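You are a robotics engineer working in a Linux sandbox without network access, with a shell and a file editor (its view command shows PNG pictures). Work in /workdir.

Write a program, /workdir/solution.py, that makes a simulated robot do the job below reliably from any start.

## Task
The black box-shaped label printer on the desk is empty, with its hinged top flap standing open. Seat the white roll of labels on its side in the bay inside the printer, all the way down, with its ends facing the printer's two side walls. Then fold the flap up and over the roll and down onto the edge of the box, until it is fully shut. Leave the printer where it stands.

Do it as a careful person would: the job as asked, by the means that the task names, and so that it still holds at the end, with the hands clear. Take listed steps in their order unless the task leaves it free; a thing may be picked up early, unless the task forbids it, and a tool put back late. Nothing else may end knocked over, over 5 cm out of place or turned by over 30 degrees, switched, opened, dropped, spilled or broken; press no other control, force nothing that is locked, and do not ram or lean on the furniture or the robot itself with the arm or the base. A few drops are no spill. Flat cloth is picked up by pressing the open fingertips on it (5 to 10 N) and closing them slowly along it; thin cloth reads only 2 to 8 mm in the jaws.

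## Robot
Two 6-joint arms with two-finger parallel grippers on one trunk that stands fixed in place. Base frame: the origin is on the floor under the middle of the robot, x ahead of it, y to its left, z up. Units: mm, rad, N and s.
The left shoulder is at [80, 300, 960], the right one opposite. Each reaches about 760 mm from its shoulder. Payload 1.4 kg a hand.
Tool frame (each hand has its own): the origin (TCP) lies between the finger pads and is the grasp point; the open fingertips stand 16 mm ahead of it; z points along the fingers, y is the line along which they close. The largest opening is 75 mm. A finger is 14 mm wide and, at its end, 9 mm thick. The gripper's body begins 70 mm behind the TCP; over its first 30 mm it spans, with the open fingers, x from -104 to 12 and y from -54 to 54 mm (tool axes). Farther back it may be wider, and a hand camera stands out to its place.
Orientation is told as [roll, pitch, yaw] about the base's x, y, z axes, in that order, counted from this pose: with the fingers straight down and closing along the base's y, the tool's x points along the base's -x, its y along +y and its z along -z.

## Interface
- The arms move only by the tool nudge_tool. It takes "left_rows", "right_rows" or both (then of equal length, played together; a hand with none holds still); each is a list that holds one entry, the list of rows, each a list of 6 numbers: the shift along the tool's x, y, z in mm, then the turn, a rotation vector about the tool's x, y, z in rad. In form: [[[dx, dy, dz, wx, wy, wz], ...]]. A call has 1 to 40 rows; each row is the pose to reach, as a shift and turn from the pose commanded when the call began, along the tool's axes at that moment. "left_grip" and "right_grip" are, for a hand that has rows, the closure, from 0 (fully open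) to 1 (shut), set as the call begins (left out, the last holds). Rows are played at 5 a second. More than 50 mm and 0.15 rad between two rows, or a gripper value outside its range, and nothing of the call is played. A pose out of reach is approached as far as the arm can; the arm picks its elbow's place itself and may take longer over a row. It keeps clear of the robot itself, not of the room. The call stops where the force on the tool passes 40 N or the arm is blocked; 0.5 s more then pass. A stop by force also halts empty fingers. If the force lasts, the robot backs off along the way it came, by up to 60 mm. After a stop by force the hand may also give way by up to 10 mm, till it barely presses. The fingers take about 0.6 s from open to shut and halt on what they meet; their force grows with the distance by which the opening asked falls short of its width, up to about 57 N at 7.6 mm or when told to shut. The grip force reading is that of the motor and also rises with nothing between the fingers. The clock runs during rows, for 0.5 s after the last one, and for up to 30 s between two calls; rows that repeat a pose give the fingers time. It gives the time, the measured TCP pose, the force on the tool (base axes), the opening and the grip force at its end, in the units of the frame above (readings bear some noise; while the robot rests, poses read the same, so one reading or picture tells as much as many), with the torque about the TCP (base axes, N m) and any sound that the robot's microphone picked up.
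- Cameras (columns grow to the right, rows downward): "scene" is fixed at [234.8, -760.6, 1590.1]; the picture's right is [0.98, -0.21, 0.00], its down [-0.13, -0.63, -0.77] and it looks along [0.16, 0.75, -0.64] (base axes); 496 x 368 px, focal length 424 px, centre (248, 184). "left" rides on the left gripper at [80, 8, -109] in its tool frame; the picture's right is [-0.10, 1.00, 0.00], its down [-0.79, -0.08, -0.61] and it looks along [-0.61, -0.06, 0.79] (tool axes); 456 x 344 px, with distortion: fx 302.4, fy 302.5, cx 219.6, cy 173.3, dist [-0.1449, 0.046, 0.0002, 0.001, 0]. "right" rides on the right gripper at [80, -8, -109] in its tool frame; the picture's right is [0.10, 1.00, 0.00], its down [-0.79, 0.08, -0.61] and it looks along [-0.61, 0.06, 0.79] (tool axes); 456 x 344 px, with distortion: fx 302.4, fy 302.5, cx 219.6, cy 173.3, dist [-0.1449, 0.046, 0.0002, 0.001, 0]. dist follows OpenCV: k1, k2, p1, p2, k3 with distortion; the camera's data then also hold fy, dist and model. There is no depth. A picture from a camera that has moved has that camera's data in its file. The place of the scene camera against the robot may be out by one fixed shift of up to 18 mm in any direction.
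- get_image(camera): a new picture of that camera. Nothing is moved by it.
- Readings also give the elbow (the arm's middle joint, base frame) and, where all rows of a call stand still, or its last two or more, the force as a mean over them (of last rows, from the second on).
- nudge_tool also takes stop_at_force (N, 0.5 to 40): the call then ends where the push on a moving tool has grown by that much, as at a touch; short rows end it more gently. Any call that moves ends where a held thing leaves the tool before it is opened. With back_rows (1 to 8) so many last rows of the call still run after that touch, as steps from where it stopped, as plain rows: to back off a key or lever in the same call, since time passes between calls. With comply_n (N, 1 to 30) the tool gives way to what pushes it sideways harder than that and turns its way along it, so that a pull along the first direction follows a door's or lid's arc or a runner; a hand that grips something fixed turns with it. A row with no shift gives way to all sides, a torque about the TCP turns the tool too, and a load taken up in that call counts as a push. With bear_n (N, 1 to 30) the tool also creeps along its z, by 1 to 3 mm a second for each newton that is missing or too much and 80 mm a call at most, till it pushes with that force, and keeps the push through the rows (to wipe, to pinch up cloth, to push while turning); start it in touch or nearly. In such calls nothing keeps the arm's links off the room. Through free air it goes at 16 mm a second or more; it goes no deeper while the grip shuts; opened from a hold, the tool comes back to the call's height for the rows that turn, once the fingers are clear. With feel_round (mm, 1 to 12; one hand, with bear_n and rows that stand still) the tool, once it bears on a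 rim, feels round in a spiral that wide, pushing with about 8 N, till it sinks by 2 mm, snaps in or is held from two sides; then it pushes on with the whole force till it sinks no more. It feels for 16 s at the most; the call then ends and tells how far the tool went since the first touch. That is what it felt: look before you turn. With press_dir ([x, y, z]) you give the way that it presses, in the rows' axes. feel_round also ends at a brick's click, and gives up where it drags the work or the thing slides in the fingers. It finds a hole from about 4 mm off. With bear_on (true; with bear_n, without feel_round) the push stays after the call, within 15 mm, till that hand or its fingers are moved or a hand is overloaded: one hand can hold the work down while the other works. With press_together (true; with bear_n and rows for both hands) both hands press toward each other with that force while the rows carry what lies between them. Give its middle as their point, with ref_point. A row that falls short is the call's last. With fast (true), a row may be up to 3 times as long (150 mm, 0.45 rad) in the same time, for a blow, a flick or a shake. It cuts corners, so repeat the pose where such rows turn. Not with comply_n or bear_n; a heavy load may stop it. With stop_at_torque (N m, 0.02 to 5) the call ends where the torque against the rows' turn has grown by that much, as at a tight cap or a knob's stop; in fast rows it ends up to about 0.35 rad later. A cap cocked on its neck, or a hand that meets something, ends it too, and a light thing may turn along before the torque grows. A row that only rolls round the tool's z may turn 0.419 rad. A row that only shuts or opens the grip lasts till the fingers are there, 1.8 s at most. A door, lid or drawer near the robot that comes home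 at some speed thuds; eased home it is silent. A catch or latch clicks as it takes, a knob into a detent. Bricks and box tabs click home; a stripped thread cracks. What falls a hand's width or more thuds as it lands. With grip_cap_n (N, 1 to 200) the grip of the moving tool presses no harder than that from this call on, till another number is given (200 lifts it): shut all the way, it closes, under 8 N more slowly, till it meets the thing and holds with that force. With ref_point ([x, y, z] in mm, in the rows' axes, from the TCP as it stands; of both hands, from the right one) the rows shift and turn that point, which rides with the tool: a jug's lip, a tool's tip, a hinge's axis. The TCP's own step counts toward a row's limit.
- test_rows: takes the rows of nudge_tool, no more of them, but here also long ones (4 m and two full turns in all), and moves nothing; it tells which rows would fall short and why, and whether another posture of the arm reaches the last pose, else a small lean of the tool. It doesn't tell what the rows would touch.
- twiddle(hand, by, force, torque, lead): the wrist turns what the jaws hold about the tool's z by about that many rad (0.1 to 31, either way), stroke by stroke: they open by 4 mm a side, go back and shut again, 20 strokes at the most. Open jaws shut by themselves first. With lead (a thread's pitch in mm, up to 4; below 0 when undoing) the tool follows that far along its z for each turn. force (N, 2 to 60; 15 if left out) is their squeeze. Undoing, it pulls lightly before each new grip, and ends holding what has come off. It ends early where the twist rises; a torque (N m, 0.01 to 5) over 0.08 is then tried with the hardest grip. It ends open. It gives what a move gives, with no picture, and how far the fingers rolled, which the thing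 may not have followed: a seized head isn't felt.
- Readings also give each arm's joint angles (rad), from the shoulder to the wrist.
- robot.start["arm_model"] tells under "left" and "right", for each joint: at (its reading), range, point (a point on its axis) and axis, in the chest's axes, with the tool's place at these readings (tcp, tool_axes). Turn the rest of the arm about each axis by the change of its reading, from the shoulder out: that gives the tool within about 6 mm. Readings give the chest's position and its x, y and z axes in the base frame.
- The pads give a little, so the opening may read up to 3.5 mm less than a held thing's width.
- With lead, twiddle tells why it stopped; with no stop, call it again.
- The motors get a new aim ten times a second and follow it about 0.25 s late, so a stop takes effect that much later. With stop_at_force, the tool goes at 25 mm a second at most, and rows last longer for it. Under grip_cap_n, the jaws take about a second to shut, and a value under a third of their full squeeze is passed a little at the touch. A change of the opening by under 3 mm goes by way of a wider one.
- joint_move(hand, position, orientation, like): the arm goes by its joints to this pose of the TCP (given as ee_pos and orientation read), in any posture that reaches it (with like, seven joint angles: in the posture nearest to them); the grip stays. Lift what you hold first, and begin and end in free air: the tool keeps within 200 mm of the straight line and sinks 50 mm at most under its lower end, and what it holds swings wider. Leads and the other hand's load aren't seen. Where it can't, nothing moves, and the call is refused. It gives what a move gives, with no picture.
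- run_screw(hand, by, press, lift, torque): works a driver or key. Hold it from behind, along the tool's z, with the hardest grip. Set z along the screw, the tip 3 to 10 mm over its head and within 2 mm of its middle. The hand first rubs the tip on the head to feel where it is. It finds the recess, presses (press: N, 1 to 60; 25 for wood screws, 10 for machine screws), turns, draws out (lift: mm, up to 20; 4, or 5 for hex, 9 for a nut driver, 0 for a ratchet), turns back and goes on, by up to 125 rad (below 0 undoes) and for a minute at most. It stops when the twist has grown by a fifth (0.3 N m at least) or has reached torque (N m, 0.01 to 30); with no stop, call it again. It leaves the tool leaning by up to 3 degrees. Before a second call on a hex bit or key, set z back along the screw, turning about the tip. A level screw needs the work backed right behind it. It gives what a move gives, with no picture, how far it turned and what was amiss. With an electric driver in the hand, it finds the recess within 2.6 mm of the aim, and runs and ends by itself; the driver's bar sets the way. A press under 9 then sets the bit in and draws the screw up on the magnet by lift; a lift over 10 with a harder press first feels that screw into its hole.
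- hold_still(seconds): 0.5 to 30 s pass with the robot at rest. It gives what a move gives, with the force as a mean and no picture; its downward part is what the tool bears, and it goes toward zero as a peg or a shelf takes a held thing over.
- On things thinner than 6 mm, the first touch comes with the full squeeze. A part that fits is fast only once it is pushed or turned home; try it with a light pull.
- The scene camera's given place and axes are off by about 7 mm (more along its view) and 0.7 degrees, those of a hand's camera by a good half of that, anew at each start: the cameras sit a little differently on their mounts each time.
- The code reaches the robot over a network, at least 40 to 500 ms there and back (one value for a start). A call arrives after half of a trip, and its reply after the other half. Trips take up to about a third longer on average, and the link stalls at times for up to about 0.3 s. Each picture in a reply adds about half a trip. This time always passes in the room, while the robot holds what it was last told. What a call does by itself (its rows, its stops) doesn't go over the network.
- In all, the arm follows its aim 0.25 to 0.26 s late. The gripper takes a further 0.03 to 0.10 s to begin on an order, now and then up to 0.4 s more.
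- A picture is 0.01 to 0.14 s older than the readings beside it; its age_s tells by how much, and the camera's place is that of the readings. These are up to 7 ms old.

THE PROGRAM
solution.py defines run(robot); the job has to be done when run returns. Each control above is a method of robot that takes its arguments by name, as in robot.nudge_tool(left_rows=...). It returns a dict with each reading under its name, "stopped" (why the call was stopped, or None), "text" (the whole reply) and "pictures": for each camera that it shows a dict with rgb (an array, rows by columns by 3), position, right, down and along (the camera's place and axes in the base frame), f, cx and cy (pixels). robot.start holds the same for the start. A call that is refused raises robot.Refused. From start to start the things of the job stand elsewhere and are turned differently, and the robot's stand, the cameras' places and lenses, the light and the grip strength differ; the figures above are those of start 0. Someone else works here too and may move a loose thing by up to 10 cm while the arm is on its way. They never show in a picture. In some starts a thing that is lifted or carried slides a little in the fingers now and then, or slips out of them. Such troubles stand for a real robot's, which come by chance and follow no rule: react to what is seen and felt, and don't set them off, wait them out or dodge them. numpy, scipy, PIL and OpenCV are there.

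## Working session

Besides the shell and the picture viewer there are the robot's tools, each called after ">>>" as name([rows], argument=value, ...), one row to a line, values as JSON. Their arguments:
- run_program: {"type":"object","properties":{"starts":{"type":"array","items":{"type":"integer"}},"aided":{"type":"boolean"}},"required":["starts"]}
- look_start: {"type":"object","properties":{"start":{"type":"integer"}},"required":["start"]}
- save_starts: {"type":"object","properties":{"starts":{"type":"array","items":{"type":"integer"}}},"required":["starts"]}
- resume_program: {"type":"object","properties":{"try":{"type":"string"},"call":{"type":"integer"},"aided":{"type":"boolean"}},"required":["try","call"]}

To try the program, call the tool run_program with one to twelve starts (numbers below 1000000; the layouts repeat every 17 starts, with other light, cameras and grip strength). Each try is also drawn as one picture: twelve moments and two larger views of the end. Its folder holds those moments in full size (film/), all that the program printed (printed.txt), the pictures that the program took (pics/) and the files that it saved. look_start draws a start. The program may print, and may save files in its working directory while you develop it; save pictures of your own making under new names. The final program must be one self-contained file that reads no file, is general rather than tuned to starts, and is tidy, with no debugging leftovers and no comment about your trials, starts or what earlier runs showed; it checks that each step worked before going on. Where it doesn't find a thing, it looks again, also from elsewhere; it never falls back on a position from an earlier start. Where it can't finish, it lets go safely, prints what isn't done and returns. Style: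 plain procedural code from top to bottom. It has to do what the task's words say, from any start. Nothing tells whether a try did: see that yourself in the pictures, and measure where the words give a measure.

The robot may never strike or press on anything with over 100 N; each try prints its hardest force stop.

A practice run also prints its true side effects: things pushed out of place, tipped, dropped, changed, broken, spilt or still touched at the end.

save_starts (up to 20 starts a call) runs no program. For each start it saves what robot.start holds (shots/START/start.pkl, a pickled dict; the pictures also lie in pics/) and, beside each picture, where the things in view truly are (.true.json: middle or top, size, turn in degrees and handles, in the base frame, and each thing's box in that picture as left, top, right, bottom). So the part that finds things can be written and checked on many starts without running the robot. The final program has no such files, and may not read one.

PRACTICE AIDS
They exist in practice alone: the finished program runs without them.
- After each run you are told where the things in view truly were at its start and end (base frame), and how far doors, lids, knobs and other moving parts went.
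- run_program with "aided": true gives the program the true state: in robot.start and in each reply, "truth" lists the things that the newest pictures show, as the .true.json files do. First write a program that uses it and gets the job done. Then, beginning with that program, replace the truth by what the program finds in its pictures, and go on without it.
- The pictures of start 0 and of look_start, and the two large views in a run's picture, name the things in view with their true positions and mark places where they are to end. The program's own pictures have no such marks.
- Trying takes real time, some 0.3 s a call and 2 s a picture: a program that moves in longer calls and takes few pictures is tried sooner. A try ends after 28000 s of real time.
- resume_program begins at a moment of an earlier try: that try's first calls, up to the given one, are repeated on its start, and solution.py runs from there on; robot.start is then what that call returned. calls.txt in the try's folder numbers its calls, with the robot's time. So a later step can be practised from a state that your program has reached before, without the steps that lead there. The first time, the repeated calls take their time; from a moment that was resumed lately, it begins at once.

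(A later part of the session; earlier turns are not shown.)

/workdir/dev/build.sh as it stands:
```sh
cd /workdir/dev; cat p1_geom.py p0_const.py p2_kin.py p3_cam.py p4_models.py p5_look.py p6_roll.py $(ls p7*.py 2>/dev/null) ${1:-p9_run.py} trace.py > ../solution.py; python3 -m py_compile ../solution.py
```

```bash
cd /workdir/dev; cat p5_look.py p7_lid.py p9_run.py trace.py
```

```text
# ---------------------------------------------------------------- looking

def look_scene(job):
    """A picture from the fixed camera, with the arms masked."""
    view = make_view(job.robot.get_image(camera="scene")["pictures"]["scene"])
    view.pose = job.scene_fix @ view.pose
    view.pivot, view.doubt = view.pose, (6, 0.012)
    for arm in job.arms:
        centres, radii = arm_balls(arm, joints_now(job, arm)[None])
        points = apply(inv(view.pose), centres[0])
        for uv, depth, radius in zip(pixels(view, points), points[:, 2], radii):
            if depth > 50:
                cv2.circle(view.clear, (int(uv[0]), int(uv[1])), int((radius + 8) * view.focal[0] / depth), 0, -1)
    trace(job, "look", None, view=view)
    return view


def look(job, arm):
    """A picture from the hand at rest, with the camera's corrected pose and the fingers masked."""
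    for _ in range(3):
        view = make_view(job.robot.get_image(camera=arm.name)["pictures"][arm.name])
        if np.linalg.norm(view.pose[:3, 3] - apply(read_pose(job.reply, arm.name), arm.given_mount[:3, 3])) < 2:
            break
        job.reply = job.robot.hold_still(seconds=1.0)
        trace(job, "swing", arm)
    view.pivot = tool_pose(job, arm)
    view.pose = view.pivot @ arm.mount
    view.doubt = (3, 0.012) if arm.sightings else (5, 0.05)
    mask_fingers(view, arm.mount, job.reply[arm.name + "_grip_width"])
    trace(job, "look", arm, view=view)
    return view


def without_roll(view, roll):
    """The view with a roll at this pose masked as well."""
    pose = inv(view.pose) @ roll
    mask = paint(view, [pixels(view, apply(pose, outline(view, pose, ROLL)))], 3)
    return SimpleNamespace(**{**vars(view), "clear": view.clear * mask})


def look_at(job, arm, point, distance, leans=(0, 0.15, 0.3, 0.45, 0.6, 0.8)):
    """Bring the hand to where its camera has the point in clear view, and take a picture. None if it can't."""
    heading = np.arctan2(*(point - apply(arm.chest, arm.points[0]))[1::-1])
    options, costs = [], []
    for turn in (0, -0.3, 0.3, -0.6, 0.6):
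        for lean in leans:
            for scale in (1, 0.85, 1.2):
                hand = frame(turn=(heading + turn) * Z) @ frame(turn=-lean * Y) @ DOWNWARD
                seen = apply(hand @ arm.mount, scale * distance * unit(np.array([0, -0.2, 1])))
                if (point - seen)[2] > DESK + 135:
                    options.append([frame(point - seen) @ hand])
                    costs.append(abs(turn) + lean + 2 * abs(scale - 1))
    best = choose(job, arm, options, costs, 35 if arm.sightings else 55) if options else None
    if best is None or not travel(job, arm, options[best][0]):
        return None
    return look(job, arm)


def calibrate_mount(job, arm):
    """Find how the camera sits on the hand from the outline of the open fingers."""
    view = make_view(job.robot.get_image(camera=arm.name)["pictures"][arm.name])
    given = inv(read_pose(job.reply, arm.name)) @ view.pose
    edges = finger_edges(arm.name, 75.0)
    found = fit_edges(view, lambda *_: edges, lambda x: inv(frame(4 * x[:3]) @ given @ frame(turn=0.006 * x[3:])),
                      6, (24, 20, 14, 10, 6, 4, 3, 2))
    if found.share > max(arm.mount_share, 0.4):
        arm.mount, arm.mount_share = inv(found.pose), found.share
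    trace(job, "mount", arm, share=found.share, x=found.x)
    return arm.mount_share > 0.75


def calibrate_joints(job):
    """Fit the joints' offsets and the printer's place to all that the hands have seen of the printer."""
    def errors(x):
        printer = frame([*x[:2], DESK], x[2] * Z)
        parts = [(x[:3] - job.printer_guess) / job.printer_doubt, x[3:] / np.tile(OFFSET_SPREAD, 2)]
        for arm, offsets in zip(job.arms, x[3:].reshape(2, 7)):
            for joints, seen in arm.sightings:
                parts.append(pose_errors((printer @ seen)[None], forward(arm, joints + offsets)[0])[0] / 2)
        return np.concatenate(parts)
    x = least_squares(errors, np.append(job.printer_guess, np.zeros(14)), loss="soft_l1", x_scale="jac").x
    job.printer = frame([*x[:2], DESK], x[2] * Z)
    for arm, offsets in zip(job.arms, x[3:].reshape(2, 7)):
        arm.offsets = offsets
    trace(job, "calibrate", None, printer=x[:3], left=np.degrees(x[3:10]), right=np.degrees(x[10:]))


def on_desk(pose):
    return frame([*pose[:2, 3], DESK], yaw_of(pose) * Z)


def see_printer(job, view, doubt):
    """The printer's fit near its last known place, else anywhere in the picture, else None."""
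    found = None if job.printer is None else fit_printer(view, job.printer, doubt, job.lid)
    if found is not None and found.good:
        found = refit_printer(view, found.world, job.lid)
    if found is None or not found.good or found.share < 0.62:
        fits = [fit for fit in (found, find_printer(view, job.lid)) if fit and fit.good]
        found = max(fits, key=lambda fit: fit.share, default=None)
    trace(job, "printer", None, fit=found)
    return found


def sight_printer(job, arm, view):
    """Find the printer in a hand's picture and use that to calibrate the arm."""
    found = view and sweep_for_printer(view, job.printer)
    trace(job, "printer", None, fit=found)
    if found and found.good:
        arm.sightings.append((joints_now(job, arm), inv(arm.mount @ found.pose)))
        calibrate_joints(job)


def locate_printer(job):
    """Find the printer, and calibrate both arms and the scene camera against it."""
    left = job.arms[0]
    for y in (None, 300, 120, None, -60, None):
        if y is not None:
            travel(job, left, frame([300, y, 1060], -0.3 * Y) @ DOWNWARD)
        else:
            rest(job, left)
        first = find_printer(look_scene(job) if y is None else look(job, left))
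        if first is None:
            continue
        job.printer = on_desk(first.world)
        job.printer_guess = np.append(job.printer[:2, 3], yaw_of(job.printer))
        job.printer_doubt = np.array([14, 14, 0.01] if y is None else [30, 30, 0.1])
        for arm in job.arms:
            arm.sightings, arm.offsets = [], np.zeros(7)
        for arm in job.arms:
            for distance, side in ((320, 0), (340, -40), (270, 40), (380, 0)):
                if len(arm.sightings) < 2:
                    sight_printer(job, arm, look_at(job, arm, apply(job.printer, [side - 20, side, 55]), distance))
            rest(job, arm)
        again = see_printer(job, look_scene(job), 20)
        moved = again and y is None and np.linalg.norm(again.world[:2, 3] - first.world[:2, 3]) > 15
        if left.sightings and not moved:
            job.scene_fix = job.printer @ inv(again.world) if again else np.eye(4)
            return True
    return False


def check_printer(job):
    """Take note if the scene camera shows that the printer no longer stands where it stood."""
    found = see_printer(job, look_scene(job), 12)
    if found and np.linalg.norm(found.world[:2, 3] - job.printer[:2, 3]) > 12:
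        job.printer = on_desk(found.world)


def upright(roll):
    return abs(roll[2, 0]) > 0.8


def squared(roll):
    """The same roll with its frame's y level, and stood straight if it is on end."""
    if upright(roll):
        return frame(roll[:3, 3], np.pi / 2 * Y)
    return frame(roll[:3, 3], yaw_of(roll) * Z) @ frame(turn=-np.arcsin(roll[2, 0]) * Y)


def over_printer(job, roll):
    return box_distance(apply(inv(job.printer), roll[:3, 3])[:2], [BOX_FRONT, -BOX_HALF], [BOX_BACK, BOX_HALF]) < 15


def seated(job, roll):
    local = inv(job.printer) @ roll
    return bool(np.all(np.abs(local[:3, 3] - SEAT * Z) < [8, 8, 6]) and np.abs(local[::2, 0]).max() < 0.1)


def see_roll_in_printer(job, view):
    """The roll's pose if the picture shows it in or on the printer, else None. Also places the printer anew."""
    expected = job.printer @ frame(SEAT * Z, np.pi / 2 * Z)
    printer = see_printer(job, without_roll(view, expected), 12)
    if printer is None:
        return None
    job.printer = on_desk(printer.world)
    found = max((fit_roll_in(view, printer.world, printer.world @ frame([x, y, SEAT], np.pi / 2 * Z), 3)
                 for x in (-4, 0, 4) for y in (-2, 2)), key=lambda fit: fit.share)
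    if not found.good or found.share < 0.7:
        fits = [fit for fit in (found, find_roll_in(view, printer.world)) if fit and fit.good]
        found = max(fits, key=lambda fit: fit.share, default=None)
    trace(job, "inside", None, fit=found, rel=found and inv(printer.world) @ found.world)
    if found is None or not over_printer(job, found.world):
        return None
    return squared(job.printer @ inv(printer.world) @ found.world)


def locate_roll(job):
    """Look for the roll: in the printer if it was last there, with the scene camera, then from the hands."""
    left = job.arms[0]
    last, job.roll = job.roll, None
    places = [(480, -150), (480, -350), (640, -150), (640, -350), (450, 0), (480, 350), (640, 350), (700, 100)]
    plan = ["scene"] + ([] if last is None else [last[:2, 3]]) + ["printer"] + places
    if last is not None and over_printer(job, last):
        plan.insert(0, "printer")
    for step in plan:
        if isinstance(step, str) and step == "printer":
            rest(job, job.arms[1])
            view = look_at(job, left, apply(job.printer, [0, 0, 50]), 250, (-0.1, 0, 0.15, 0.3, 0.45))
            job.roll = view and see_roll_in_printer(job, view)
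        else:
            if isinstance(step, str):
                for arm in job.arms:
                    rest(job, arm)
                view = look_scene(job)
            else:
                arm = job.arms[int(step[1] < job.printer[1, 3])]
                rest(job, job.arms[arm.side > 0])
                view = look_at(job, arm, np.append(step, DESK + ROLL_RADIUS), 340)
            found = view and find_roll(view, job.ruled_out)
            trace(job, "roll", None, fit=found)
            if found and not over_printer(job, found.world):
                job.roll = squared(found.world)
        if job.roll is not None:
            return True
    return False


# ---------------------------------------------------------------- shutting the lid

def fit_lid(view, printer, degrees):
    """Fit the printer's outline with the lid at this angle. Its merit asks for a dark lid as well."""
    angle = np.radians(degrees)
    found = fit_edges(view, lambda *where: printer_outline(*where, angle), placing(view, printer, 8, 0.05), 9,
                      reaches_for(view, printer, 10))
    lid = 1 - paint(view, [pixels(view, apply(found.pose, outline(view, found.pose, lid_corners(angle))))], 0)
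    shown = cv2.erode(lid, np.ones((5, 5))) * view.clear
    found.dark = (dark_cue(view) * shown).sum() / (shown.sum() + 1)
    found.degrees, found.world, found.merit = degrees, view.pose @ found.pose, found.share * found.dark
    return found


def find_lid(view, printer):
    """The fit of the lid's angle that explains the picture best."""
    fits = [fit_lid(view, printer, degrees) for degrees in range(0, 101, 5)]
    best = max(fits, key=lambda fit: fit.merit)
    fits += [fit_lid(view, best.world, best.degrees + change) for change in (-2.5, 0, 2.5) if best.degrees + change >= 0]
    trace(None, "lidfit", None, fits=[(f.degrees, round(float(f.share), 2), round(float(f.dark), 2)) for f in sorted(fits, key=lambda f: -f.merit)[:5]])
    return max(fits, key=lambda fit: fit.merit)


def see_lid(job):
    """Measure the lid's angle from the right hand, else from the left one or the scene. False if none shows it."""
    for arm in (job.arms[1], job.arms[0], None):
        for other in job.arms:
            if other is not arm:
                rest(job, other)
        view = look_at(job, arm, apply(job.printer, [-20, 0, 90]), 380, (0.3, 0.45, 0.6, 0.8)) if arm else look_scene(job)
        if view is None:
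            continue
        found = find_lid(view, job.printer)
        if found.merit > 0.55 and found.score > 60:
            job.lid = np.radians(found.degrees)
            return True
    return False


def straddling(job, angle, flip, lean, gap, depth):
    """The tool's pose with the lid's front edge between the open fingers, gap from the upper one, depth behind the TCP."""
    edge = apply(lid_frame(angle), LID_EDGE)
    turn = frame(turn=-lean * Y) @ frame(turn=(0.5 + flip) * np.pi * Z) @ DOWNWARD
    return job.printer @ frame(edge) @ turn @ frame([0, (37.5 - gap) * (1 - 2 * flip), depth])


def pull_lid(job, arm):
    """Hook the upper finger over the lid's edge and draw the lid over the roll, till it is half shut."""
    angles = np.linspace(job.lid, LID_HALF_SHUT, 8)
    options, costs = [], []
    for flip in (0, 1):
        for extra in (0, -0.08, 0.08, 0.16, 0.24):
            leans = extra + np.interp(angles, np.radians([40, 90]), [1.22, 0.9])
            options.append([straddling(job, angles[0], flip, leans[0] + 0.05, 28, -60),
                            straddling(job, angles[0], flip, leans[0], 20, 36),
                            *[straddling(job, angle, flip, lean, 2, 36) for angle, lean in zip(angles[1:], leans[1:])],
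                            straddling(job, angles[-1], flip, leans[-1], 25, -50)])
            costs.append(abs(extra))
    best = choose(job, arm, options, costs, 8, ("lid",))
    trace(job, "pull", arm, best=best)
    if best is None:
        return
    before, hooked, *arc, after = options[best]
    if not travel(job, arm, before):
        return
    if move(job, arm, hooked, 12):
        follow(job, arm, solve_joints(arm, arc)[0], 10)
        job.lid, before = LID_HALF_SHUT, after
    move(job, arm, before, 12)


def pressing(job, angle, heading, lean, gap=0):
    """The tool's pose with the shut fingertips gap over the lid's flat top."""
    spot = apply(lid_frame(angle), [-115, 0, LID_PROFILE[3][1] + gap])
    return job.printer @ frame(spot, heading * Z) @ frame(turn=-lean * Y) @ DOWNWARD @ frame(-16 * Z)


def press_lid(job, arm):
    """Follow the lid down with the fingertips on its top, and press it home."""
    angles = np.linspace(job.lid + 0.2, 0, 8)
    heading = np.arctan2(*(job.printer[:3, 3] - apply(arm.chest, arm.points[0]))[1::-1]) - yaw_of(job.printer)
    extras = np.arange(0, 0.55, 0.1)
    options = [[pressing(job, angles[0], heading, 0.15 + extra + 0.35 * angles[0], 15),
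                *[pressing(job, angle, heading, 0.15 + extra + 0.35 * angle) for angle in angles[1:]],
                pressing(job, 0, heading, 0.15 + extra, 45)] for extra in extras]
    best = choose(job, arm, options, extras, 10, ("lid",))
    trace(job, "press", arm, best=best)
    if best is None or not travel(job, arm, options[best][0]):
        return
    set_grip(job, arm, 1.0)
    *arc, home, after = options[best][1:]
    if follow(job, arm, solve_joints(arm, arc + [home])[0], 7):
        move(job, arm, raised(home, -8), 4)
    move(job, arm, after, 10)
    set_grip(job, arm, 0.0)
    job.lid = 0.0


def shut_lid(job):
    """Go on until the lid is seen shut. Returns what is amiss, or None."""
    left, right = job.arms
    job.clicked = False
    for _ in range(7):
        rest(job, right)
        if job.lid > np.radians(62):
            pull_lid(job, left)
        else:
            press_lid(job, left)
        if not see_lid(job):
            return "the lid could not be seen"
        if job.lid < np.radians(6 if job.clicked else 1):
            return None
    return "the lid is not fully shut"


# ---------------------------------------------------------------- the job

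def get_ready(job):
    """Lift the hands out of the way and calibrate their cameras."""
    for arm in job.arms:
        take_aim(job, arm)
        move(job, arm, raised(tool_pose(job, arm), 60))
        rest(job, arm)
        for y in (340, 220, 420):
            if calibrate_mount(job, arm):
                break
            travel(job, arm, frame([340, arm.side * y, 1030], -0.2 * Y) @ DOWNWARD)
        rest(job, arm)


def run(robot):
    job = SimpleNamespace(robot=robot, reply=robot.start, printer=None, lid=LID_OPEN, roll=None, roll_known=False,
                          ruled_out=[], clicked=False, scene_fix=np.eye(4), arms=[make_arm(robot.start, hand) for hand in ("left", "right")])
    get_ready(job)
    amiss = "the printer was not found" if not locate_printer(job) else load_roll(job) or shut_lid(job)
    for arm in job.arms:
        rest(job, arm)
    print("Not done: " + amiss if amiss else "Done: the roll is seated and the lid is shut.")



import pickle as _pk
_LOG=[]; _GL=[]; _TR={}
def _fmt(v):
    if isinstance(v,SimpleNamespace):
        s=f"[sh {v.share:.2f} n {v.seen}"+(f" wh {v.white:.2f} shown {v.shown:.2f}" if hasattr(v,'white') else '')+(f' r {v.rough:.2f}' if hasattr(v,'rough') else '')
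        return s+(' '+_fmt(v.world) if hasattr(v,'world') else '')+']'
    if isinstance(v,np.ndarray) and v.shape==(4,4):
        return '('+' '.join(f'{a:.1f}' for a in v[:3,3])+f' yaw {np.degrees(yaw_of(v)):.1f} up {np.degrees(np.arcsin(np.clip(v[2,0],-1,1))):.1f})'
    if isinstance(v,np.ndarray): return '['+' '.join(f'{a:.2f}' for a in v.ravel())+']'
    if isinstance(v,float): return f'{v:.2f}'
    return str(v)
def trace(job,tag,arm=None,**kw):
    job=job or _TR['job']; _TR['job']=job
    r=job.reply; t=f"{r.get('time_s',0):6.1f} #{_TR.get('n',0)} {tag} {arm.name[0] if arm else '-'}"
    if tag=='look':
        v=kw['view']; T={a['name']:a for a in _TR.get('truth') or []}
        _LOG.append(dict(n=_TR.get('n'),hand=arm.name if arm else 'scene',view={k:(x.astype(np.uint8) if k in('rgb','clear') else x) for k,x in vars(v).items() if k not in('grey','tint')},truth=T,printer=job.printer,roll=job.roll,held=arm.held if arm else None,mount=arm.mount if arm else None,reply={k:x for k,x in r.items() if k not in('pictures','text','truth')}))
        s=f'{t} pic{len(_LOG)-1}'
        if 'label roll' in T: s+=f" TRUE roll {T['label roll']['centre']} {T['label roll'].get('yaw')} {T['label roll'].get('tilt')}"
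        if 'label printer' in T: s+=f" prn {T['label printer']['centre']} {T['label printer'].get('yaw')}"
        if 'label printer lid' in T: s+=f" lid {T['label printer lid']['now']}"
        print(s,file=_OUT); return
    if tag=='glide':
        _GL.append((_TR.get('n'),arm.name,arm.held is not None,kw['target'],kw['way'],arm.aim,joints_now(job,arm),arm.lags)); return
    if tag=='play':
        h=arm.name; extra=[l for l in r['text'].split('\n') if not l.startswith(('left_','right_','chest','time_s','left joints','right joints'))]
        print(t,_fmt(tool_pose(job,arm)),'F',r.get(h+'_mean force',r[h+'_wrist_force']),'w',r[h+'_grip_width'],'lag',np.round(1000*(arm.aim-joints_now(job,arm)))[[0,1,3,4,5,6]].astype(int).tolist(),r['stopped'] or '',*extra,file=_OUT); return
    print(t,*[f'{k}={_fmt(v)}' for k,v in kw.items()],file=_OUT)
class _Rob:
    def __init__(s,r): s.r=r; s.start=r.start; s.Refused=r.Refused
    def __getattr__(s,k):
        def f(*a,**kw):
            o=getattr(s.r,k)(*a,**kw); _TR['n']=_TR.get('n',0)+1; _TR['truth']=o.get('truth'); return o
        return f
_run=run
def run(robot):
    global _OUT
    _OUT=open('trace.txt','w')
    try: _run(_Rob(robot))
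    finally:
        _OUT.close(); _pk.dump(_LOG,open('log.pkl','wb')); _pk.dump(_GL,open('glides.pkl','wb'))
```

```bash
cd /workdir/dev; cat p6_roll.py; cat t3_run.py; cat dg.py tr.sh dbg.py plan_test.py ed.py; ls /workdir /workdir/dev
```

```text
# ---------------------------------------------------------------- handling the roll

def hold(lean, tilt):
    """The roll in the tool's frame: deep in the fingers, less so where the desk or the palm would be in the way."""
    return frame([-5, 0, np.interp(max(abs(lean), 0.6 * abs(tilt)), [0.2, 0.48], [-2, 4])], tilt * Y)


def hand_on(roll, flip, lean, held):
    """The tool's pose on the roll: flip turns the hand end for end, lean tips it about the roll's axis."""
    return roll @ frame(turn=lean * X) @ frame(turn=flip * np.pi * Z) @ DOWNWARD @ inv(held)


def in_bay(printer, height):
    return printer @ frame(height * Z, np.pi / 2 * Z)


def plan_grip(job, arm, tilts, margin, near=None):
    """The best (flip, lean, held) for taking the roll with this hand, or None. Tilts slant the roll in the jaws."""
    roll = job.roll
    if not over_printer(job, roll):
        roll = raised(roll, DESK + (ROLL_HALF if upright(roll) else ROLL_RADIUS) - roll[2, 3])
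    leans = np.arange(24) * np.pi / 12 if upright(roll) else np.linspace(-0.48, 0.48, 13)
    grips = [(flip, lean, hold(lean, tilt)) for flip in (0, 1) for lean in leans for tilt in tilts]
    options = [[backed(hand_on(roll, *grip), distance) for distance in (0, 66)] for grip in grips]
    costs = [np.arccos(-poses[0][2, 2]) + abs(grip[2][0, 2]) for poses, grip in zip(options, grips)]
    best = choose(job, arm, options, costs, margin, ("roll", "arm"), near)
    return None if best is None else grips[best]


def see_roll(job, arm, doubt):
    """Where the hand's camera sees the roll now, its x kept the way of job.roll's; None if it doesn't."""
    view = look(job, arm)
    if over_printer(job, job.roll):
        found = fit_roll_in(view, job.printer, job.roll, min(doubt, 15))
    else:
        found = fit_roll(view, job.roll, doubt)
        if not found.good or found.share < 0.7:
            fits = [fit for fit in (found, find_roll(view)) if fit and fit.good]
            found = max(fits, key=lambda fit: fit.share, default=found)
    trace(job, "roll", arm, fit=found)
    if not found.good:
        return None
    return squared(found.world @ frame(turn=np.pi * Z * (found.world[:3, 0] @ job.roll[:3, 0] < 0)))


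def see_held(job, arm, view):
    """Measure how the roll sits in the fingers. False if it isn't there."""
    fits = []
    for tilt in (0, -0.25, 0.25):
        def place(x):
            return inv(arm.mount) @ arm.held @ frame([8, 1, 6] * x[:3], [0, tilt + 0.12 * x[3], 0.03 * x[4]])
        fits.append(fit_edges(view, roll_edges, place, 5, (24, 17, 12, 8, 6, 4, 3, 2, 2), 500))
        if fits[-1].share > 0.7:
            break
    found = max(fits, key=lambda fit: fit.score)
    trace(job, "held", arm, fit=found, held=arm.mount @ found.pose)
    if found.share > 0.45:
        arm.held = arm.mount @ found.pose
    return found.share > 0.45


def gripping(job, arm):
    return 62 < job.reply[arm.name + "_grip_width"] < 73.5


def line_up(job, arm, grip):
    """Steer the open hand to just over the roll. The pose to grip it in, or None if it has gone elsewhere."""
    above = [backed(hand_on(job.roll, *grip), distance) for distance in (115, 95, 80, 66)]
    start = choose(job, arm, [[pose] for pose in above], range(4), 3, ("roll",))
    if start is None or not travel(job, arm, above[start]):
        return None
    for attempt in range(7):
        seen = see_roll(job, arm, 10 if attempt else 30)
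        if seen is None:
            if attempt == 0:
                job.ruled_out.append(job.roll)
            return None
        moved = np.linalg.norm(seen[:3, 3] - job.roll[:3, 3])
        turned = np.arccos(min(seen[:3, 0] @ job.roll[:3, 0], 1))
        job.roll = seen
        if moved > 35 or turned > 0.3:
            job.roll_known = True
            return None
        goal = hand_on(seen, *grip)
        off = inv(goal) @ tool_pose(job, arm)
        if abs(off[1, 3]) < 1.8 + 0.4 * attempt and abs(off[0, 3]) < 6 and off[2, 3] > -75 and moved < 8:
            return goal
        if not settle(job, arm, backed(goal, 60), 1.6):
            return None
    return None


def held_well(job, arm):
    return see_held(job, arm, look(job, arm)) and np.all(np.abs(arm.held[:3, 3] - [-5, 0, 0]) < [22, 8, 10])


def pick_up(job, arm, grip):
    """Take the roll up, steering by the hand's camera. False, with the hand open and clear, if that failed."""
    job.roll_known = False
    goal = line_up(job, arm, grip)
    if goal is None:
        return False
    arm.held = grip[2]
    if (move(job, arm, backed(goal, 30), 12) and move(job, arm, goal, 12) and settle(job, arm, goal, 3)
            and held_well(job, arm)):
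        set_grip(job, arm, 1.0)
        height = DESK + 140 - goal[2, 3] if over_printer(job, job.roll) else 0
        if gripping(job, arm) and move(job, arm, raised(tool_pose(job, arm), max(height, 32)), 10):
            if gripping(job, arm) and held_well(job, arm):
                return True
            if gripping(job, arm):
                move(job, arm, raised(goal, max(arm.held[2, 3] - grip[2][2, 3], 0)), 8)
    let_go(job, arm)
    return False


def let_go(job, arm, distance=70):
    """Open the fingers and draw them back along their length."""
    job.roll, job.roll_known = squared(tool_pose(job, arm) @ arm.held), False
    arm.held = None
    if job.reply[arm.name + "_grip_width"] > 10:
        set_grip(job, arm, 0.0)
    start = tool_pose(job, arm)
    for part in (0.4, 1):
        move(job, arm, backed(start, part * distance), 12)
    if job.reply[arm.name + "_grip_width"] < 73:
        set_grip(job, arm, 0.0)


def plan_staging(job, arm, held):
    """A pose beside the printer in which this hand can lay the roll and the left one can take it, or None."""
    spots = [frame([x, y, ROLL_RADIUS], yaw * Z) for x in (-100, -70, -40) for y in (-150, -175, -200, -225)
             for yaw in np.arange(12) * np.pi / 12]
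    grips = [(flip, lean) for flip in (0, 1) for lean in np.linspace(-0.39, 0.39, 7)]
    costs = []
    for hand, holding in ((arm, held), (job.arms[0], hold(0.3, 0))):
        joints, room = solve_joints(hand, [backed(hand_on(job.printer @ spot, *grip, holding), distance)
                                           for spot in spots for grip in grips for distance in (0, 70)])
        joints, room = joints[::2], room.reshape(-1, 2).min(1)
        gap = clearance(job, hand, joints, ("roll", "arm", "desk"))
        usable = (room > 0.08) & (gap > 15) & (clearance(job, hand, joints, ("roll", "arm", "box", "lid")) > 0)
        cost = np.tile(np.abs(grips)[:, 1], len(spots)) + 3 * np.maximum(0.25 - room, 0) + np.maximum(35 - gap, 0) / 50
        costs.append(np.where(usable, cost, np.inf).reshape(len(spots), -1))
    rolls_off = np.array([abs(spot[1, 0]) * (20 - spot[0, 3]) / 400 for spot in spots])
    total = costs[0].min(1) + 1.5 * costs[1].min(1) + rolls_off
    best = total.argmin()
    trace(job, "stage", arm, total=total[best], spot=spots[best])
    if not np.isfinite(total[best]):
        return None
    return hand_on(job.printer @ spots[best], *grips[costs[0][best].argmin()], np.eye(4))


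def set_down(job, arm, spot):
    """Lay the held roll on the desk, in the pose spot if there is one and a way to it, and let go."""
    if spot is None or not carry(job, arm, raised(spot, 25) @ inv(arm.held)):
        spot = tool_pose(job, arm) @ arm.held
        spot = raised(spot, DESK + ROLL_RADIUS + (ROLL_HALF - 10) * abs(spot[2, 0]) - spot[2, 3])
    laid = False
    if gripping(job, arm) and not over_printer(job, spot):
        see_held(job, arm, look(job, arm))
        settle(job, arm, raised(spot, 12) @ inv(arm.held), 2.5)
        laid = move(job, arm, raised(spot, -3) @ inv(arm.held), 5) and gripping(job, arm)
    let_go(job, arm)
    job.roll_known = laid


def plan_seating(job, arm):
    """How to hold the hand on the way down into the bay: its flip, and its lean at each of BAY_HEIGHTS."""
    plans = [(flip, low + extra * np.array([1, 0.6, 0.3, 0]))
             for flip in (0, 1) for low in np.arange(0.06, 0.32, 0.04) for extra in (0, 0.05, 0.1, 0.15)]
    options = [[hand_on(in_bay(job.printer, height), flip, -lean, arm.held) for height, lean in zip(BAY_HEIGHTS, leans)]
               for flip, leans in plans]
    costs = [3 * abs(leans[3] - 0.13) + leans[0] - leans[3] for _, leans in plans]
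    best = choose(job, arm, options, costs, 5, ("box",))
    trace(job, "plan", arm, plan=None if best is None else plans[best])
    return None if best is None else plans[best]


def see_bay(job, arm, printer):
    """Measure in one picture how the roll sits in the fingers and where the printer is, which is returned."""
    view = look(job, arm)
    see_held(job, arm, view)
    view = without_roll(view, view.pivot @ arm.held)
    view.doubt = (2, 0.008)
    found = refit_printer(view, printer)
    trace(job, "bay", arm, fit=found, rel=inv(found.world) @ view.pivot @ arm.held)
    return found.world if found.share > 0.42 and found.score > 35 else printer


def seat_roll(job, arm):
    """Line the held roll up over the bay and lower it between the guides. False if it isn't down there."""
    check_printer(job)
    plan = plan_seating(job, arm)
    if plan is None:
        return False

    def over(printer, height):
        return hand_on(in_bay(printer, height), plan[0], -np.interp(-height, -BAY_HEIGHTS, plan[1]), arm.held)

    printer, inside = job.printer, False
    if not carry(job, arm, over(printer, BAY_HEIGHTS[0])):
        return False
    for _ in range(14):
        if not gripping(job, arm):
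            return False
        printer = see_bay(job, arm, printer)
        off = inv(in_bay(printer, 0)) @ tool_pose(job, arm) @ arm.held
        along, across, height = np.abs(off[:3, 3])
        level = np.abs(off[1:3, 0]).max()
        inside = height < 91 and along < 4 and level < 0.06
        if inside:
            break
        if along < 1.3 and across < 3.5 and height < 108 and level < 0.025:
            move(job, arm, over(printer, min(height - 12, 86)), 6)
        else:
            if height < 99:
                move(job, arm, raised(tool_pose(job, arm), 104 - height), 8)
            settle(job, arm, over(printer, 103), 0.9)
    if not inside:
        if gripping(job, arm):
            move(job, arm, over(job.printer, BAY_HEIGHTS[0]), 10)
        return False
    job.printer = on_desk(printer)
    lowest = max(BAY_HEIGHTS[-1] - arm.held[2, 3], SEAT + 3)
    for height in (lowest + 15, lowest + 4, lowest):
        if not move(job, arm, over(printer, height), 7):
            break
    return True


def load_roll(job):
    """Go on until the roll is seen seated in the bay. Returns what is amiss, or None."""
    left, right = job.arms
    bay_joints = solve_joints(left, hand_on(in_bay(job.printer, BAY_HEIGHTS[0]), 0, -0.2, hold(0, 0)))[0]
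    margin, amiss = 6, "the roll was not found"
    for _ in range(18):
        if not job.roll_known and not locate_roll(job):
            if not job.ruled_out:
                return amiss
            job.ruled_out = []
            continue
        if seated(job, job.roll):
            return None
        amiss = "the roll could not be seated"
        grip = None if upright(job.roll) else plan_grip(job, left, (0,), margin, bay_joints)
        if grip:
            rest(job, right)
            if not pick_up(job, left, grip):
                margin = min(margin + 3, 12)
            elif seat_roll(job, left) or not gripping(job, left):
                let_go(job, left, 75)
            else:
                set_down(job, left, plan_staging(job, left, left.held))
            continue
        for arm, other in ((right, left), (left, right)):
            grip = plan_grip(job, arm, (-0.75, 0.75) if upright(job.roll) else np.linspace(-0.9, 0.9, 13), 6)
            spot = grip and plan_staging(job, arm, grip[2])
            if spot is not None:
                rest(job, other)
                if pick_up(job, arm, grip):
                    set_down(job, arm, spot)
                break
        else:
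            amiss = "the roll lies where no hand can take it"
            job.ruled_out.append(job.roll)
            job.roll_known = False
    return amiss

_carry=carry; _ST={}
def carry(job,arm,goal):
    if arm.name=='left' and not _ST:
        _ST['done']=1
        rng=np.random.default_rng(int(abs(job.printer[0,3])*1e4)%100000)
        v=-rng.uniform(8,95); u=rng.uniform(-30,5)+0.2*v; yaw=rng.normal()*0.004*v
        g=job.printer@frame([u,v,0],yaw*Z)@inv(job.printer)@goal
        trace(job,'sabotage',arm,u=u,v=v,yaw=yaw)
        _carry(job,arm,g); set_grip(job,arm,0.0); set_grip(job,arm,0.0)
        return False
    return _carry(job,arm,goal)
_shut=shut_lid
def shut_lid(job): return None
import sys,re,glob
def digest(run):
    out=[];last=None
    for l in open(f'/workdir/runs/{run}/trace.txt'):
        p=l.split(); n=p[1]; tag=p[2]; h=p[3]
        if tag=='look':
            m=re.search(r'TRUE roll \[(.*?)\] (\S+) (\S+)',l)
            continue
        if tag=='play':
            x=l.split(']')[-1].strip()
            lag=[abs(int(a)) for a in re.search(r'lag \[(.*?)\]',l).group(1).split(',')]
            x=re.sub(r'stops so far: \d+','',x).strip()
            if x: out.append(f'{n}{h}!{x[:70]}')
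            elif max(lag)>44: out.append(f'{n}{h}lag{max(lag)}')
        elif tag=='mount': 
            s=float(re.search(r'share=(\S+)',l).group(1))
            if s<.8: out.append(f'mount{s}')
        elif tag in('printer','roll','inside'):
            m=re.search(r'sh (\S+) n (\d+)',l)
            out.append(f'{tag[0].upper()}{h.strip("-")}'+(m.group(1)[1:] if m else '-'))
        elif tag=='held':
            m=re.search(r'sh (\S+) .*held=\((\S+) (\S+) (\S+) yaw (\S+) up (\S+)\)',l); v=[float(a) for a in m.groups()]
            if last is None or v[0]<.6 or max(abs(a-b) for a,b in zip(v[1:],last[1:]))>2: out.append(f'{n}H{h}{v[0]:.2f}({v[1]:.0f},{v[3]:.0f},{v[5]:.0f}°)')
            last=v
        elif tag=='bay':
            m=re.search(r'sh (\S+) .*rel=\((\S+) (\S+) (\S+) yaw (\S+) up (\S+)\)',l); v=[float(a) for a in m.groups()]
            out.append(f'B{v[0]:.2f}({v[1]:.0f},{v[2]:.1f},{v[3]:.0f})'.replace('B0','B'))
        elif tag=='lidfit':
            m=re.search(r'\[\((\S+), (\S+), (\S+)\)',l); out.append(f'{n}L{m.group(1)}/{m.group(2)[1:]}')
        elif tag=='sabotage': out.append(l.split(None,2)[2].strip())
        elif tag in('stage','swing','pull','press','carry','plan'):
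            out.append(f'{n}{tag}{h}'+('NONE' if 'None' in l or 'inf' in l else ''))
    print(run+':',' '.join(out))
for a in sys.argv[1:]:
    for r in sorted(glob.glob(f'/workdir/runs/{a}')): digest(r.split('/')[-1])
#!/bin/sh
# usage: tr.sh run from to [all]
awk -v a=$2 -v b=$3 '{n=substr($2,2)+0; if(n>=a&&n<=b) print}' /workdir/runs/$1/trace.txt | sed 's/stops so far: [0-9]*//; s/np.int64(\([0-9]*\))/\1/g; s/np.float[0-9]*(\([0-9.]*\))/\1/g; s/\.0,/,/g; s/\.0\]/]/g; s/^ *[0-9.]* //' | { if [ -n "$4" ]; then cat; else grep -v ' play .*\] *$'; fi; } | cut -c1-210
from ba import *
from types import SimpleNamespace
import sheet
load('p1_geom','p0_const','p2_kin','p3_cam','p4_models','p5_look','p6_roll','p7_lid')
G['trace']=lambda *a,**k:None
globals().update({k:v for k,v in G.items() if not k.startswith('__')})
def getview(e):
    v=SimpleNamespace(**e['view']); rgb=v.rgb.astype(np.float32); v.rgb=rgb; v.clear=v.clear.astype(np.float32)
    soft=np.log(cv2.GaussianBlur(rgb,(0,0),1.2)+8); v.grey=cv2.GaussianBlur(rgb.mean(2),(0,0),0.6); v.tint=soft[...,1]-(soft[...,0]+soft[...,2])/2
    return v
def getlog(run): return pickle.load(open(f'/workdir/runs/{run}/log.pkl','rb'))
def true_printer(e):
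    t=e['truth']['label printer']; yaw=np.radians(t['yaw']+90)
    return frame([*t['centre'][:2],DESK],yaw*Z)@frame([27,0,0])
def tile(ims,out,cols=2):
    while len(ims)%cols: ims.append(np.zeros_like(ims[0]))
    h=max(i.shape[0] for i in ims); w=max(i.shape[1] for i in ims)
    ims=[cv2.copyMakeBorder(i,0,h-i.shape[0],0,w-i.shape[1],0) for i in ims]
    cv2.imwrite(out,np.vstack([np.hstack(ims[i:i+cols]) for i in range(0,len(ims),cols)]))
from dbg import *
import json,time
def mkjob(s,seed=None):
    S=pickle.load(open(f'/workdir/shots/{s}/start.pkl','rb'))
    T={a['name']:a for a in (lambda d:d if isinstance(d,list) else d['things'])(json.load(open(glob.glob(f'/workdir/shots/{s}/pics/*scene.true.json')[0])))}
    job=SimpleNamespace(reply=dict(S),printer=None,lid=LID_OPEN,roll=None,ruled_out=[],arms=[make_arm(S,h) for h in('left','right')])
    job.printer=true_printer({'truth':T})
    rng=np.random.default_rng(seed)
    for a in job.arms:
        if seed is not None: a.offsets=rng.normal(size=7)*OFFSET_SPREAD*[.5,.5,0,.5,1,1,1]
        put(job,a,solve_joints(a,frame([260,a.side*340,965],-0.1*Y)@DOWNWARD)[0][0])
    r=T.get('label roll')
    job.roll=r and frame(r['centre'],np.radians(r['yaw'])*Z)
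    return job
def put(job,a,q):
    job.reply[a.name+'_joint angles']=q; P=forward(a,q)[0][0]
    job.reply[a.name+'_ee_pos']=P[:3,3]; job.reply[a.name+'_orientation']=Rotation.from_matrix((P@DOWNWARD)[:3,:3]).as_euler('xyz'); a.aim=q; a.astray=False
if __name__=='__main__':
    for s in range(17):
        j=mkjob(s); print(s,j.printer[:2,3],None if j.roll is None else (j.roll[:2,3],round(np.degrees(yaw_of(j.roll)))),None if j.roll is None else (j.roll[:2,3]-j.printer[:2,3]))
def sub(p,a,b):
    s=open(p).read(); assert s.count(a)==1,(p,a,s.count(a)); open(p,'w').write(s.replace(a,b))
def between(p,a,b,new):
    s=open(p).read(); i=s.index(a); j=s.index(b,i) if b else len(s); open(p,'w').write(s[:i]+new+s[j:])
/workdir:
__pycache__
dev
pics
runs
shots
solution.py
start0

/workdir/dev:
arm0.py
ba.py
base0.py
build.sh
cam.py
dbg.py
dg.py
ed.py
fit_fingers.py
fit_printer.py
kin.py
p0_const.py
p1_geom.py
p2_kin.py
p3_cam.py
p4_models.py
p5_look.py
p6_roll.py
p7_lid.py
p9_run.py
plan_test.py
printer_fit.pkl
sheet.py
sol_013.bak
t1_run.py
t2_run.py
t3_run.py
test_find.py
tr.sh
trace.py
zoom.py
```

```bash
cd /workdir; sh dev/build.sh; python3 dev/dg.py '014*'
```

```text
014_start19: mount0.66 mount0.66 P.87 P.80 P.79 P.85 P.85 R- P.87 I- R.84 Rl.81 Rl.82 #40stager Rr.88 Rr.90 #49Hr0.87(-7,0,-0°) #52Hr0.86(-6,20,0°) R- R.85 #60stager Rr.90 Rr.90 #67Hr0.87(-6,-1,-0°) #70Hr0.17(-9,8,4°) #71rlag96 R- R.82 #78stager Rr.90 Rr.90 #86Hr0.88(-7,-2,0°) #89carryr #91Hr0.87(-7,3,-3°) Rl.79 Rl.82 #108Hl0.78(-7,-2,-0°) P.86 #112planl sabotage l u=-4.85 v=-39.61 yaw=0.17 #112carryl R- R.86 Rl.79 Rl.81 P.87 #133planl #133carryl #135Hl0.83(-6,1,-1°) B.63(-8,0.9,120) B.54(-0,2.4,102) B.53(-0,0.0,103) B.57(0,-0.7,87) P.86 I.97
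014_start22: mount0.61 mount0.61 P.88 P.89 P.78 P.81 P.89 R.81 #26stager Rr.79 Rr.81 #35Hr0.72(-6,-6,1°) #38carryr Rl.94 Rl.80 #54Hl0.72(-4,-1,0°) P.88 #58planl sabotage l u=-17.33 v=-82.62 yaw=-0.06 #58carryl P.90 I- R- R.83 #71stager Rr.88 R- R- P.90 I- R- R- R- R- R- R- R- R- R- P.89 I- R.84 #106stager Rr.88 Rr.74 R- R.78 #117stager Rr.82 R- R- P.90 I- R- R- R- R- R- R- R- R- R- P.90 I- R.83 #152stager Rr.87 Rr.72 R- R.77 #161stager Rr.87 R- R- P.90 I- R- R- R- R- R- R- R- R- R- P.89 I- R.84 #196stager Rr.86 Rr.81 R- R.79 #204stager Rr.81 R- R- P.90 I- R- R- R- R- R- R- R- R- R- P.90 I- R.82 #239stager Rr.88 Rr.73 R- R.79 #248stager Rr.84 R- R- P.89 I- R- R- R- R- R- R- R- R- R- P.89 I- R.83 #283stager Rr.86 Rr.80 R- R.76 #291stager Rr.85
014_start24: mount0.77 P.87 P.87 P.77 P.84 P.75 R.75 Rl.85 Rl.86 #28Hl0.86(-8,0,0°) #31Hl0.84(-8,1,0°) P.75 #32planl sabotage l u=-9.62 v=-53.27 yaw=0.01 #32carryl R.76 Rl.83 Rl.86 P.75 #50planl #50carryl #50stagel #50carryl Rl.87 Rl.83 #70Hl0.83(-1,-2,0°) #73Hl0.73(-1,-2,0°) P.75 #74planl #74carryl B.62(-9,0.8,117) B.56(2,0.2,104) B.52(-2,2.2,82) P.85 I.94
014_start25: P.83 P.84 P.82 P.87 P.86 R.85 #21stager Rr.78 Rr.89 #28Hr0.86(-5,-0,-0°) #31carryr #33Hr0.38(-4,11,-10°) #37rlag67 Rl.80 Rl.80 #51Hl0.76(-4,-2,0°) P.82 #55planl sabotage l u=-9.89 v=-45.48 yaw=0.01 #55carryl R.90 Rl.75 Rl.79 #69Hl0.75(-4,0,0°) #72Hl0.75(-4,-0,0°) P.82 #73planl #73carryl B.70(-5,5.5,124) #80Hl0.78(-4,1,0°) B.59(1,2.3,100) B.59(1,1.2,103) B.60(-1,0.7,86) P.83 I.96
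014_start27: P.82 P.83 P.79 P.84 P.82 R.75 Rl.78 Rl.73 #29Hl0.71(-6,5,-0°) #32Hl0.72(-6,5,0°) P.83 #33planl sabotage l u=-2.26 v=-8.01 yaw=-0.01 #33carryl P.80 I.94 #43stagel Rl.72 Rl.63 #53Hl0.86(-4,-1,18°) #56Hl0.95(-5,-0,16°) #56carryl Rl.78 Rl.74 #75Hl0.65(-6,-0,0°) P.82 #79planl #79carryl B.72(-3,1.4,129) B.64(1,1.7,104) B.64(1,1.3,104) B.60(-1,0.4,88) P.82 I.74
014_start30: P.81 P.84 P.84 P.88 P.76 R.73 Rl.70 Rl.81 Rl.81 #34Hl0.74(-6,7,0°) #37Hl0.82(-6,8,0°) P.78 #38planl sabotage l u=-20.04 v=-58.47 yaw=-0.35 #38carryl P.81 I- R- R- P.84 I.57 P.84 I.57 #55stagel Rl.50 P.83 I- R- R- P.85 I.58 P.83 I- R- R- P.84 I.59 P.84 I.59 P.83 I.59 P.85 I- R- R- P.86 I.57 P.85 I.61 P.84 I- R- R- P.85 I.55 P.84 I.60 P.84 I.57 P.83 I.60 P.84 I.60 P.85 I.59 P.84 I.62 P.85 I- R- R- P.85 I- R- R- R- R- R- R- R- R- R- P.84 I- R- R- R- R- R- R- R- R-
```

```bash
cd /workdir; dev/tr.sh 014_start22 58 118 | cut -c1-170
```

```text
#58 look - pic16 TRUE roll [385, 3, 804] 0.0 2 prn [458, 180, 787] -90.0 lid 100.0
#58 printer - fit=[sh 0.88 n 357 (489.2 183.0 751.3 yaw 0.8 up 0.0)]
#58 plan l plan=(0, array([0.14, 0.14, 0.14, 0.14]))
#58 sabotage l u=-17.33 v=-82.62 yaw=-0.06
#58 carry l levels=[0, 0, 0, 1, 1, 4, 5, 5, 5, 5, 5, 5, 5, 5, 5] needed=12.64 gap=15.43
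#67 look l pic17 TRUE roll [465, 21, 800] 172.0 90 prn [458, 180, 787] -90.0 lid 100.0
#67 printer - fit=[sh 0.90 n 212 (489.0 183.7 747.7 yaw 1.2 up 0.4)]
#67 inside - fit=None rel=None
#69 look - pic18 TRUE roll [465, 21, 800] 172.0 90 prn [458, 180, 787] -90.0 lid 100.0
#69 roll - fit=None
#71 look r pic19 TRUE roll [465, 21, 800] 172.0 90 prn [458, 180, 787] -90.0 lid 100.0
#71 roll - fit=[sh 0.83 n 125 wh 0.93 shown 0.99 r 0.07 (472.4 25.8 800.1 yaw -71.7 up -89.3)]
#71 stage r total=0.28 spot=(-70.0 -150.0 35.0 yaw 105.0 up 0.0)
#73 look r pic20 TRUE roll [465, 21, 800] 172.0 90 prn [458, 180, 787] -90.0 lid 100.0
#73 roll r fit=[sh 0.88 n 114 wh 0.00 shown 1.00 r 0.02 (472.7 23.8 798.0 yaw -36.0 up -89.6)]
#75 look - pic21 TRUE roll [465, 21, 800] 172.0 90 prn [458, 180, 787] -90.0 lid 100.0
#75 roll - fit=None
#77 look r pic22 TRUE roll [465, 21, 800] 172.0 90 prn [458, 180, 787] -90.0 lid 100.0
#77 roll - fit=None
#80 look l pic23 TRUE roll [465, 21, 800] 172.0 90 prn [458, 180, 787] -90.0 lid 100.0
#80 printer - fit=[sh 0.90 n 178 (488.2 181.8 748.6 yaw 1.0 up 0.4)]
#80 inside - fit=None rel=None
#83 look r pic24 TRUE roll [465, 21, 800] 172.0 90 prn [458, 180, 787] -90.0 lid 100.0
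#83 roll - fit=None
#85 look r pic25 TRUE roll [465, 21, 800] 172.0 90 prn [458, 180, 787] -90.0 lid 100.0
#85 roll - fit=None
#87 look r pic26 TRUE roll [465, 21, 800] 172.0 90 prn [458, 180, 787] -90.0 lid 100.0
#87 roll - fit=None
#89 look r pic27 TRUE roll [465, 21, 800] 172.0 90 prn [458, 180, 787] -90.0 lid 100.0
#89 roll - fit=None
#91 look r pic28 TRUE roll [465, 21, 800] 172.0 90 prn [458, 180, 787] -90.0 lid 100.0
#91 roll - fit=None
#94 look l pic29 TRUE roll [465, 21, 800] 172.0 90 prn [458, 180, 787] -90.0 lid 100.0
#94 roll - fit=None
#96 look l pic30 TRUE roll [465, 21, 800] 172.0 90 prn [458, 180, 787] -90.0 lid 100.0
#96 roll - fit=None
#99 look r pic31 TRUE roll [465, 21, 800] 172.0 90 prn [458, 180, 787] -90.0 lid 100.0
#99 roll - fit=None
#101 look - pic32 TRUE roll [465, 21, 800] 172.0 90 prn [458, 180, 787] -90.0 lid 100.0
#101 roll - fit=None
#103 look l pic33 TRUE roll [465, 21, 800] 172.0 90 prn [458, 180, 787] -90.0 lid 100.0
#103 printer - fit=[sh 0.89 n 182 (488.5 181.4 748.5 yaw 0.9 up 0.3)]
#103 inside - fit=None rel=None
#106 look r pic34 TRUE roll [465, 21, 800] 172.0 90 prn [458, 180, 787] -90.0 lid 100.0
#106 roll - fit=[sh 0.84 n 74 wh 0.92 shown 0.75 r 0.08 (464.2 17.7 799.7 yaw -53.8 up -89.6)]
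#106 stage r total=0.28 spot=(-100.0 -150.0 35.0 yaw 120.0 up 0.0)
#108 look r pic35 TRUE roll [465, 21, 800] 172.0 90 prn [458, 180, 787] -90.0 lid 100.0
#108 roll r fit=[sh 0.88 n 118 wh 0.59 shown 1.00 r 0.04 (472.4 23.4 797.9 yaw -49.7 up -89.6)]
#113 look r pic36 TRUE roll [465, 21, 800] 172.0 90 prn [458, 180, 787] -90.0 lid 100.0
#113 roll r fit=[sh 0.74 n 92 wh 0.07 shown 1.00 r 0.00 (472.7 25.1 798.8 yaw 12.9 up -89.5)]
#115 look - pic37 TRUE roll [465, 21, 800] 172.0 90 prn [458, 180, 787] -90.0 lid 100.0
#115 roll - fit=None
#117 look r pic38 TRUE roll [465, 21, 800] 172.0 90 prn [458, 180, 787] -90.0 lid 100.0
#117 roll - fit=[sh 0.78 n 131 wh 0.94 shown 1.00 r 0.08 (470.1 24.1 800.1 yaw -13.9 up -89.3)]
#117 stage r total=0.28 spot=(-100.0 -150.0 35.0 yaw 120.0 up 0.0)
```

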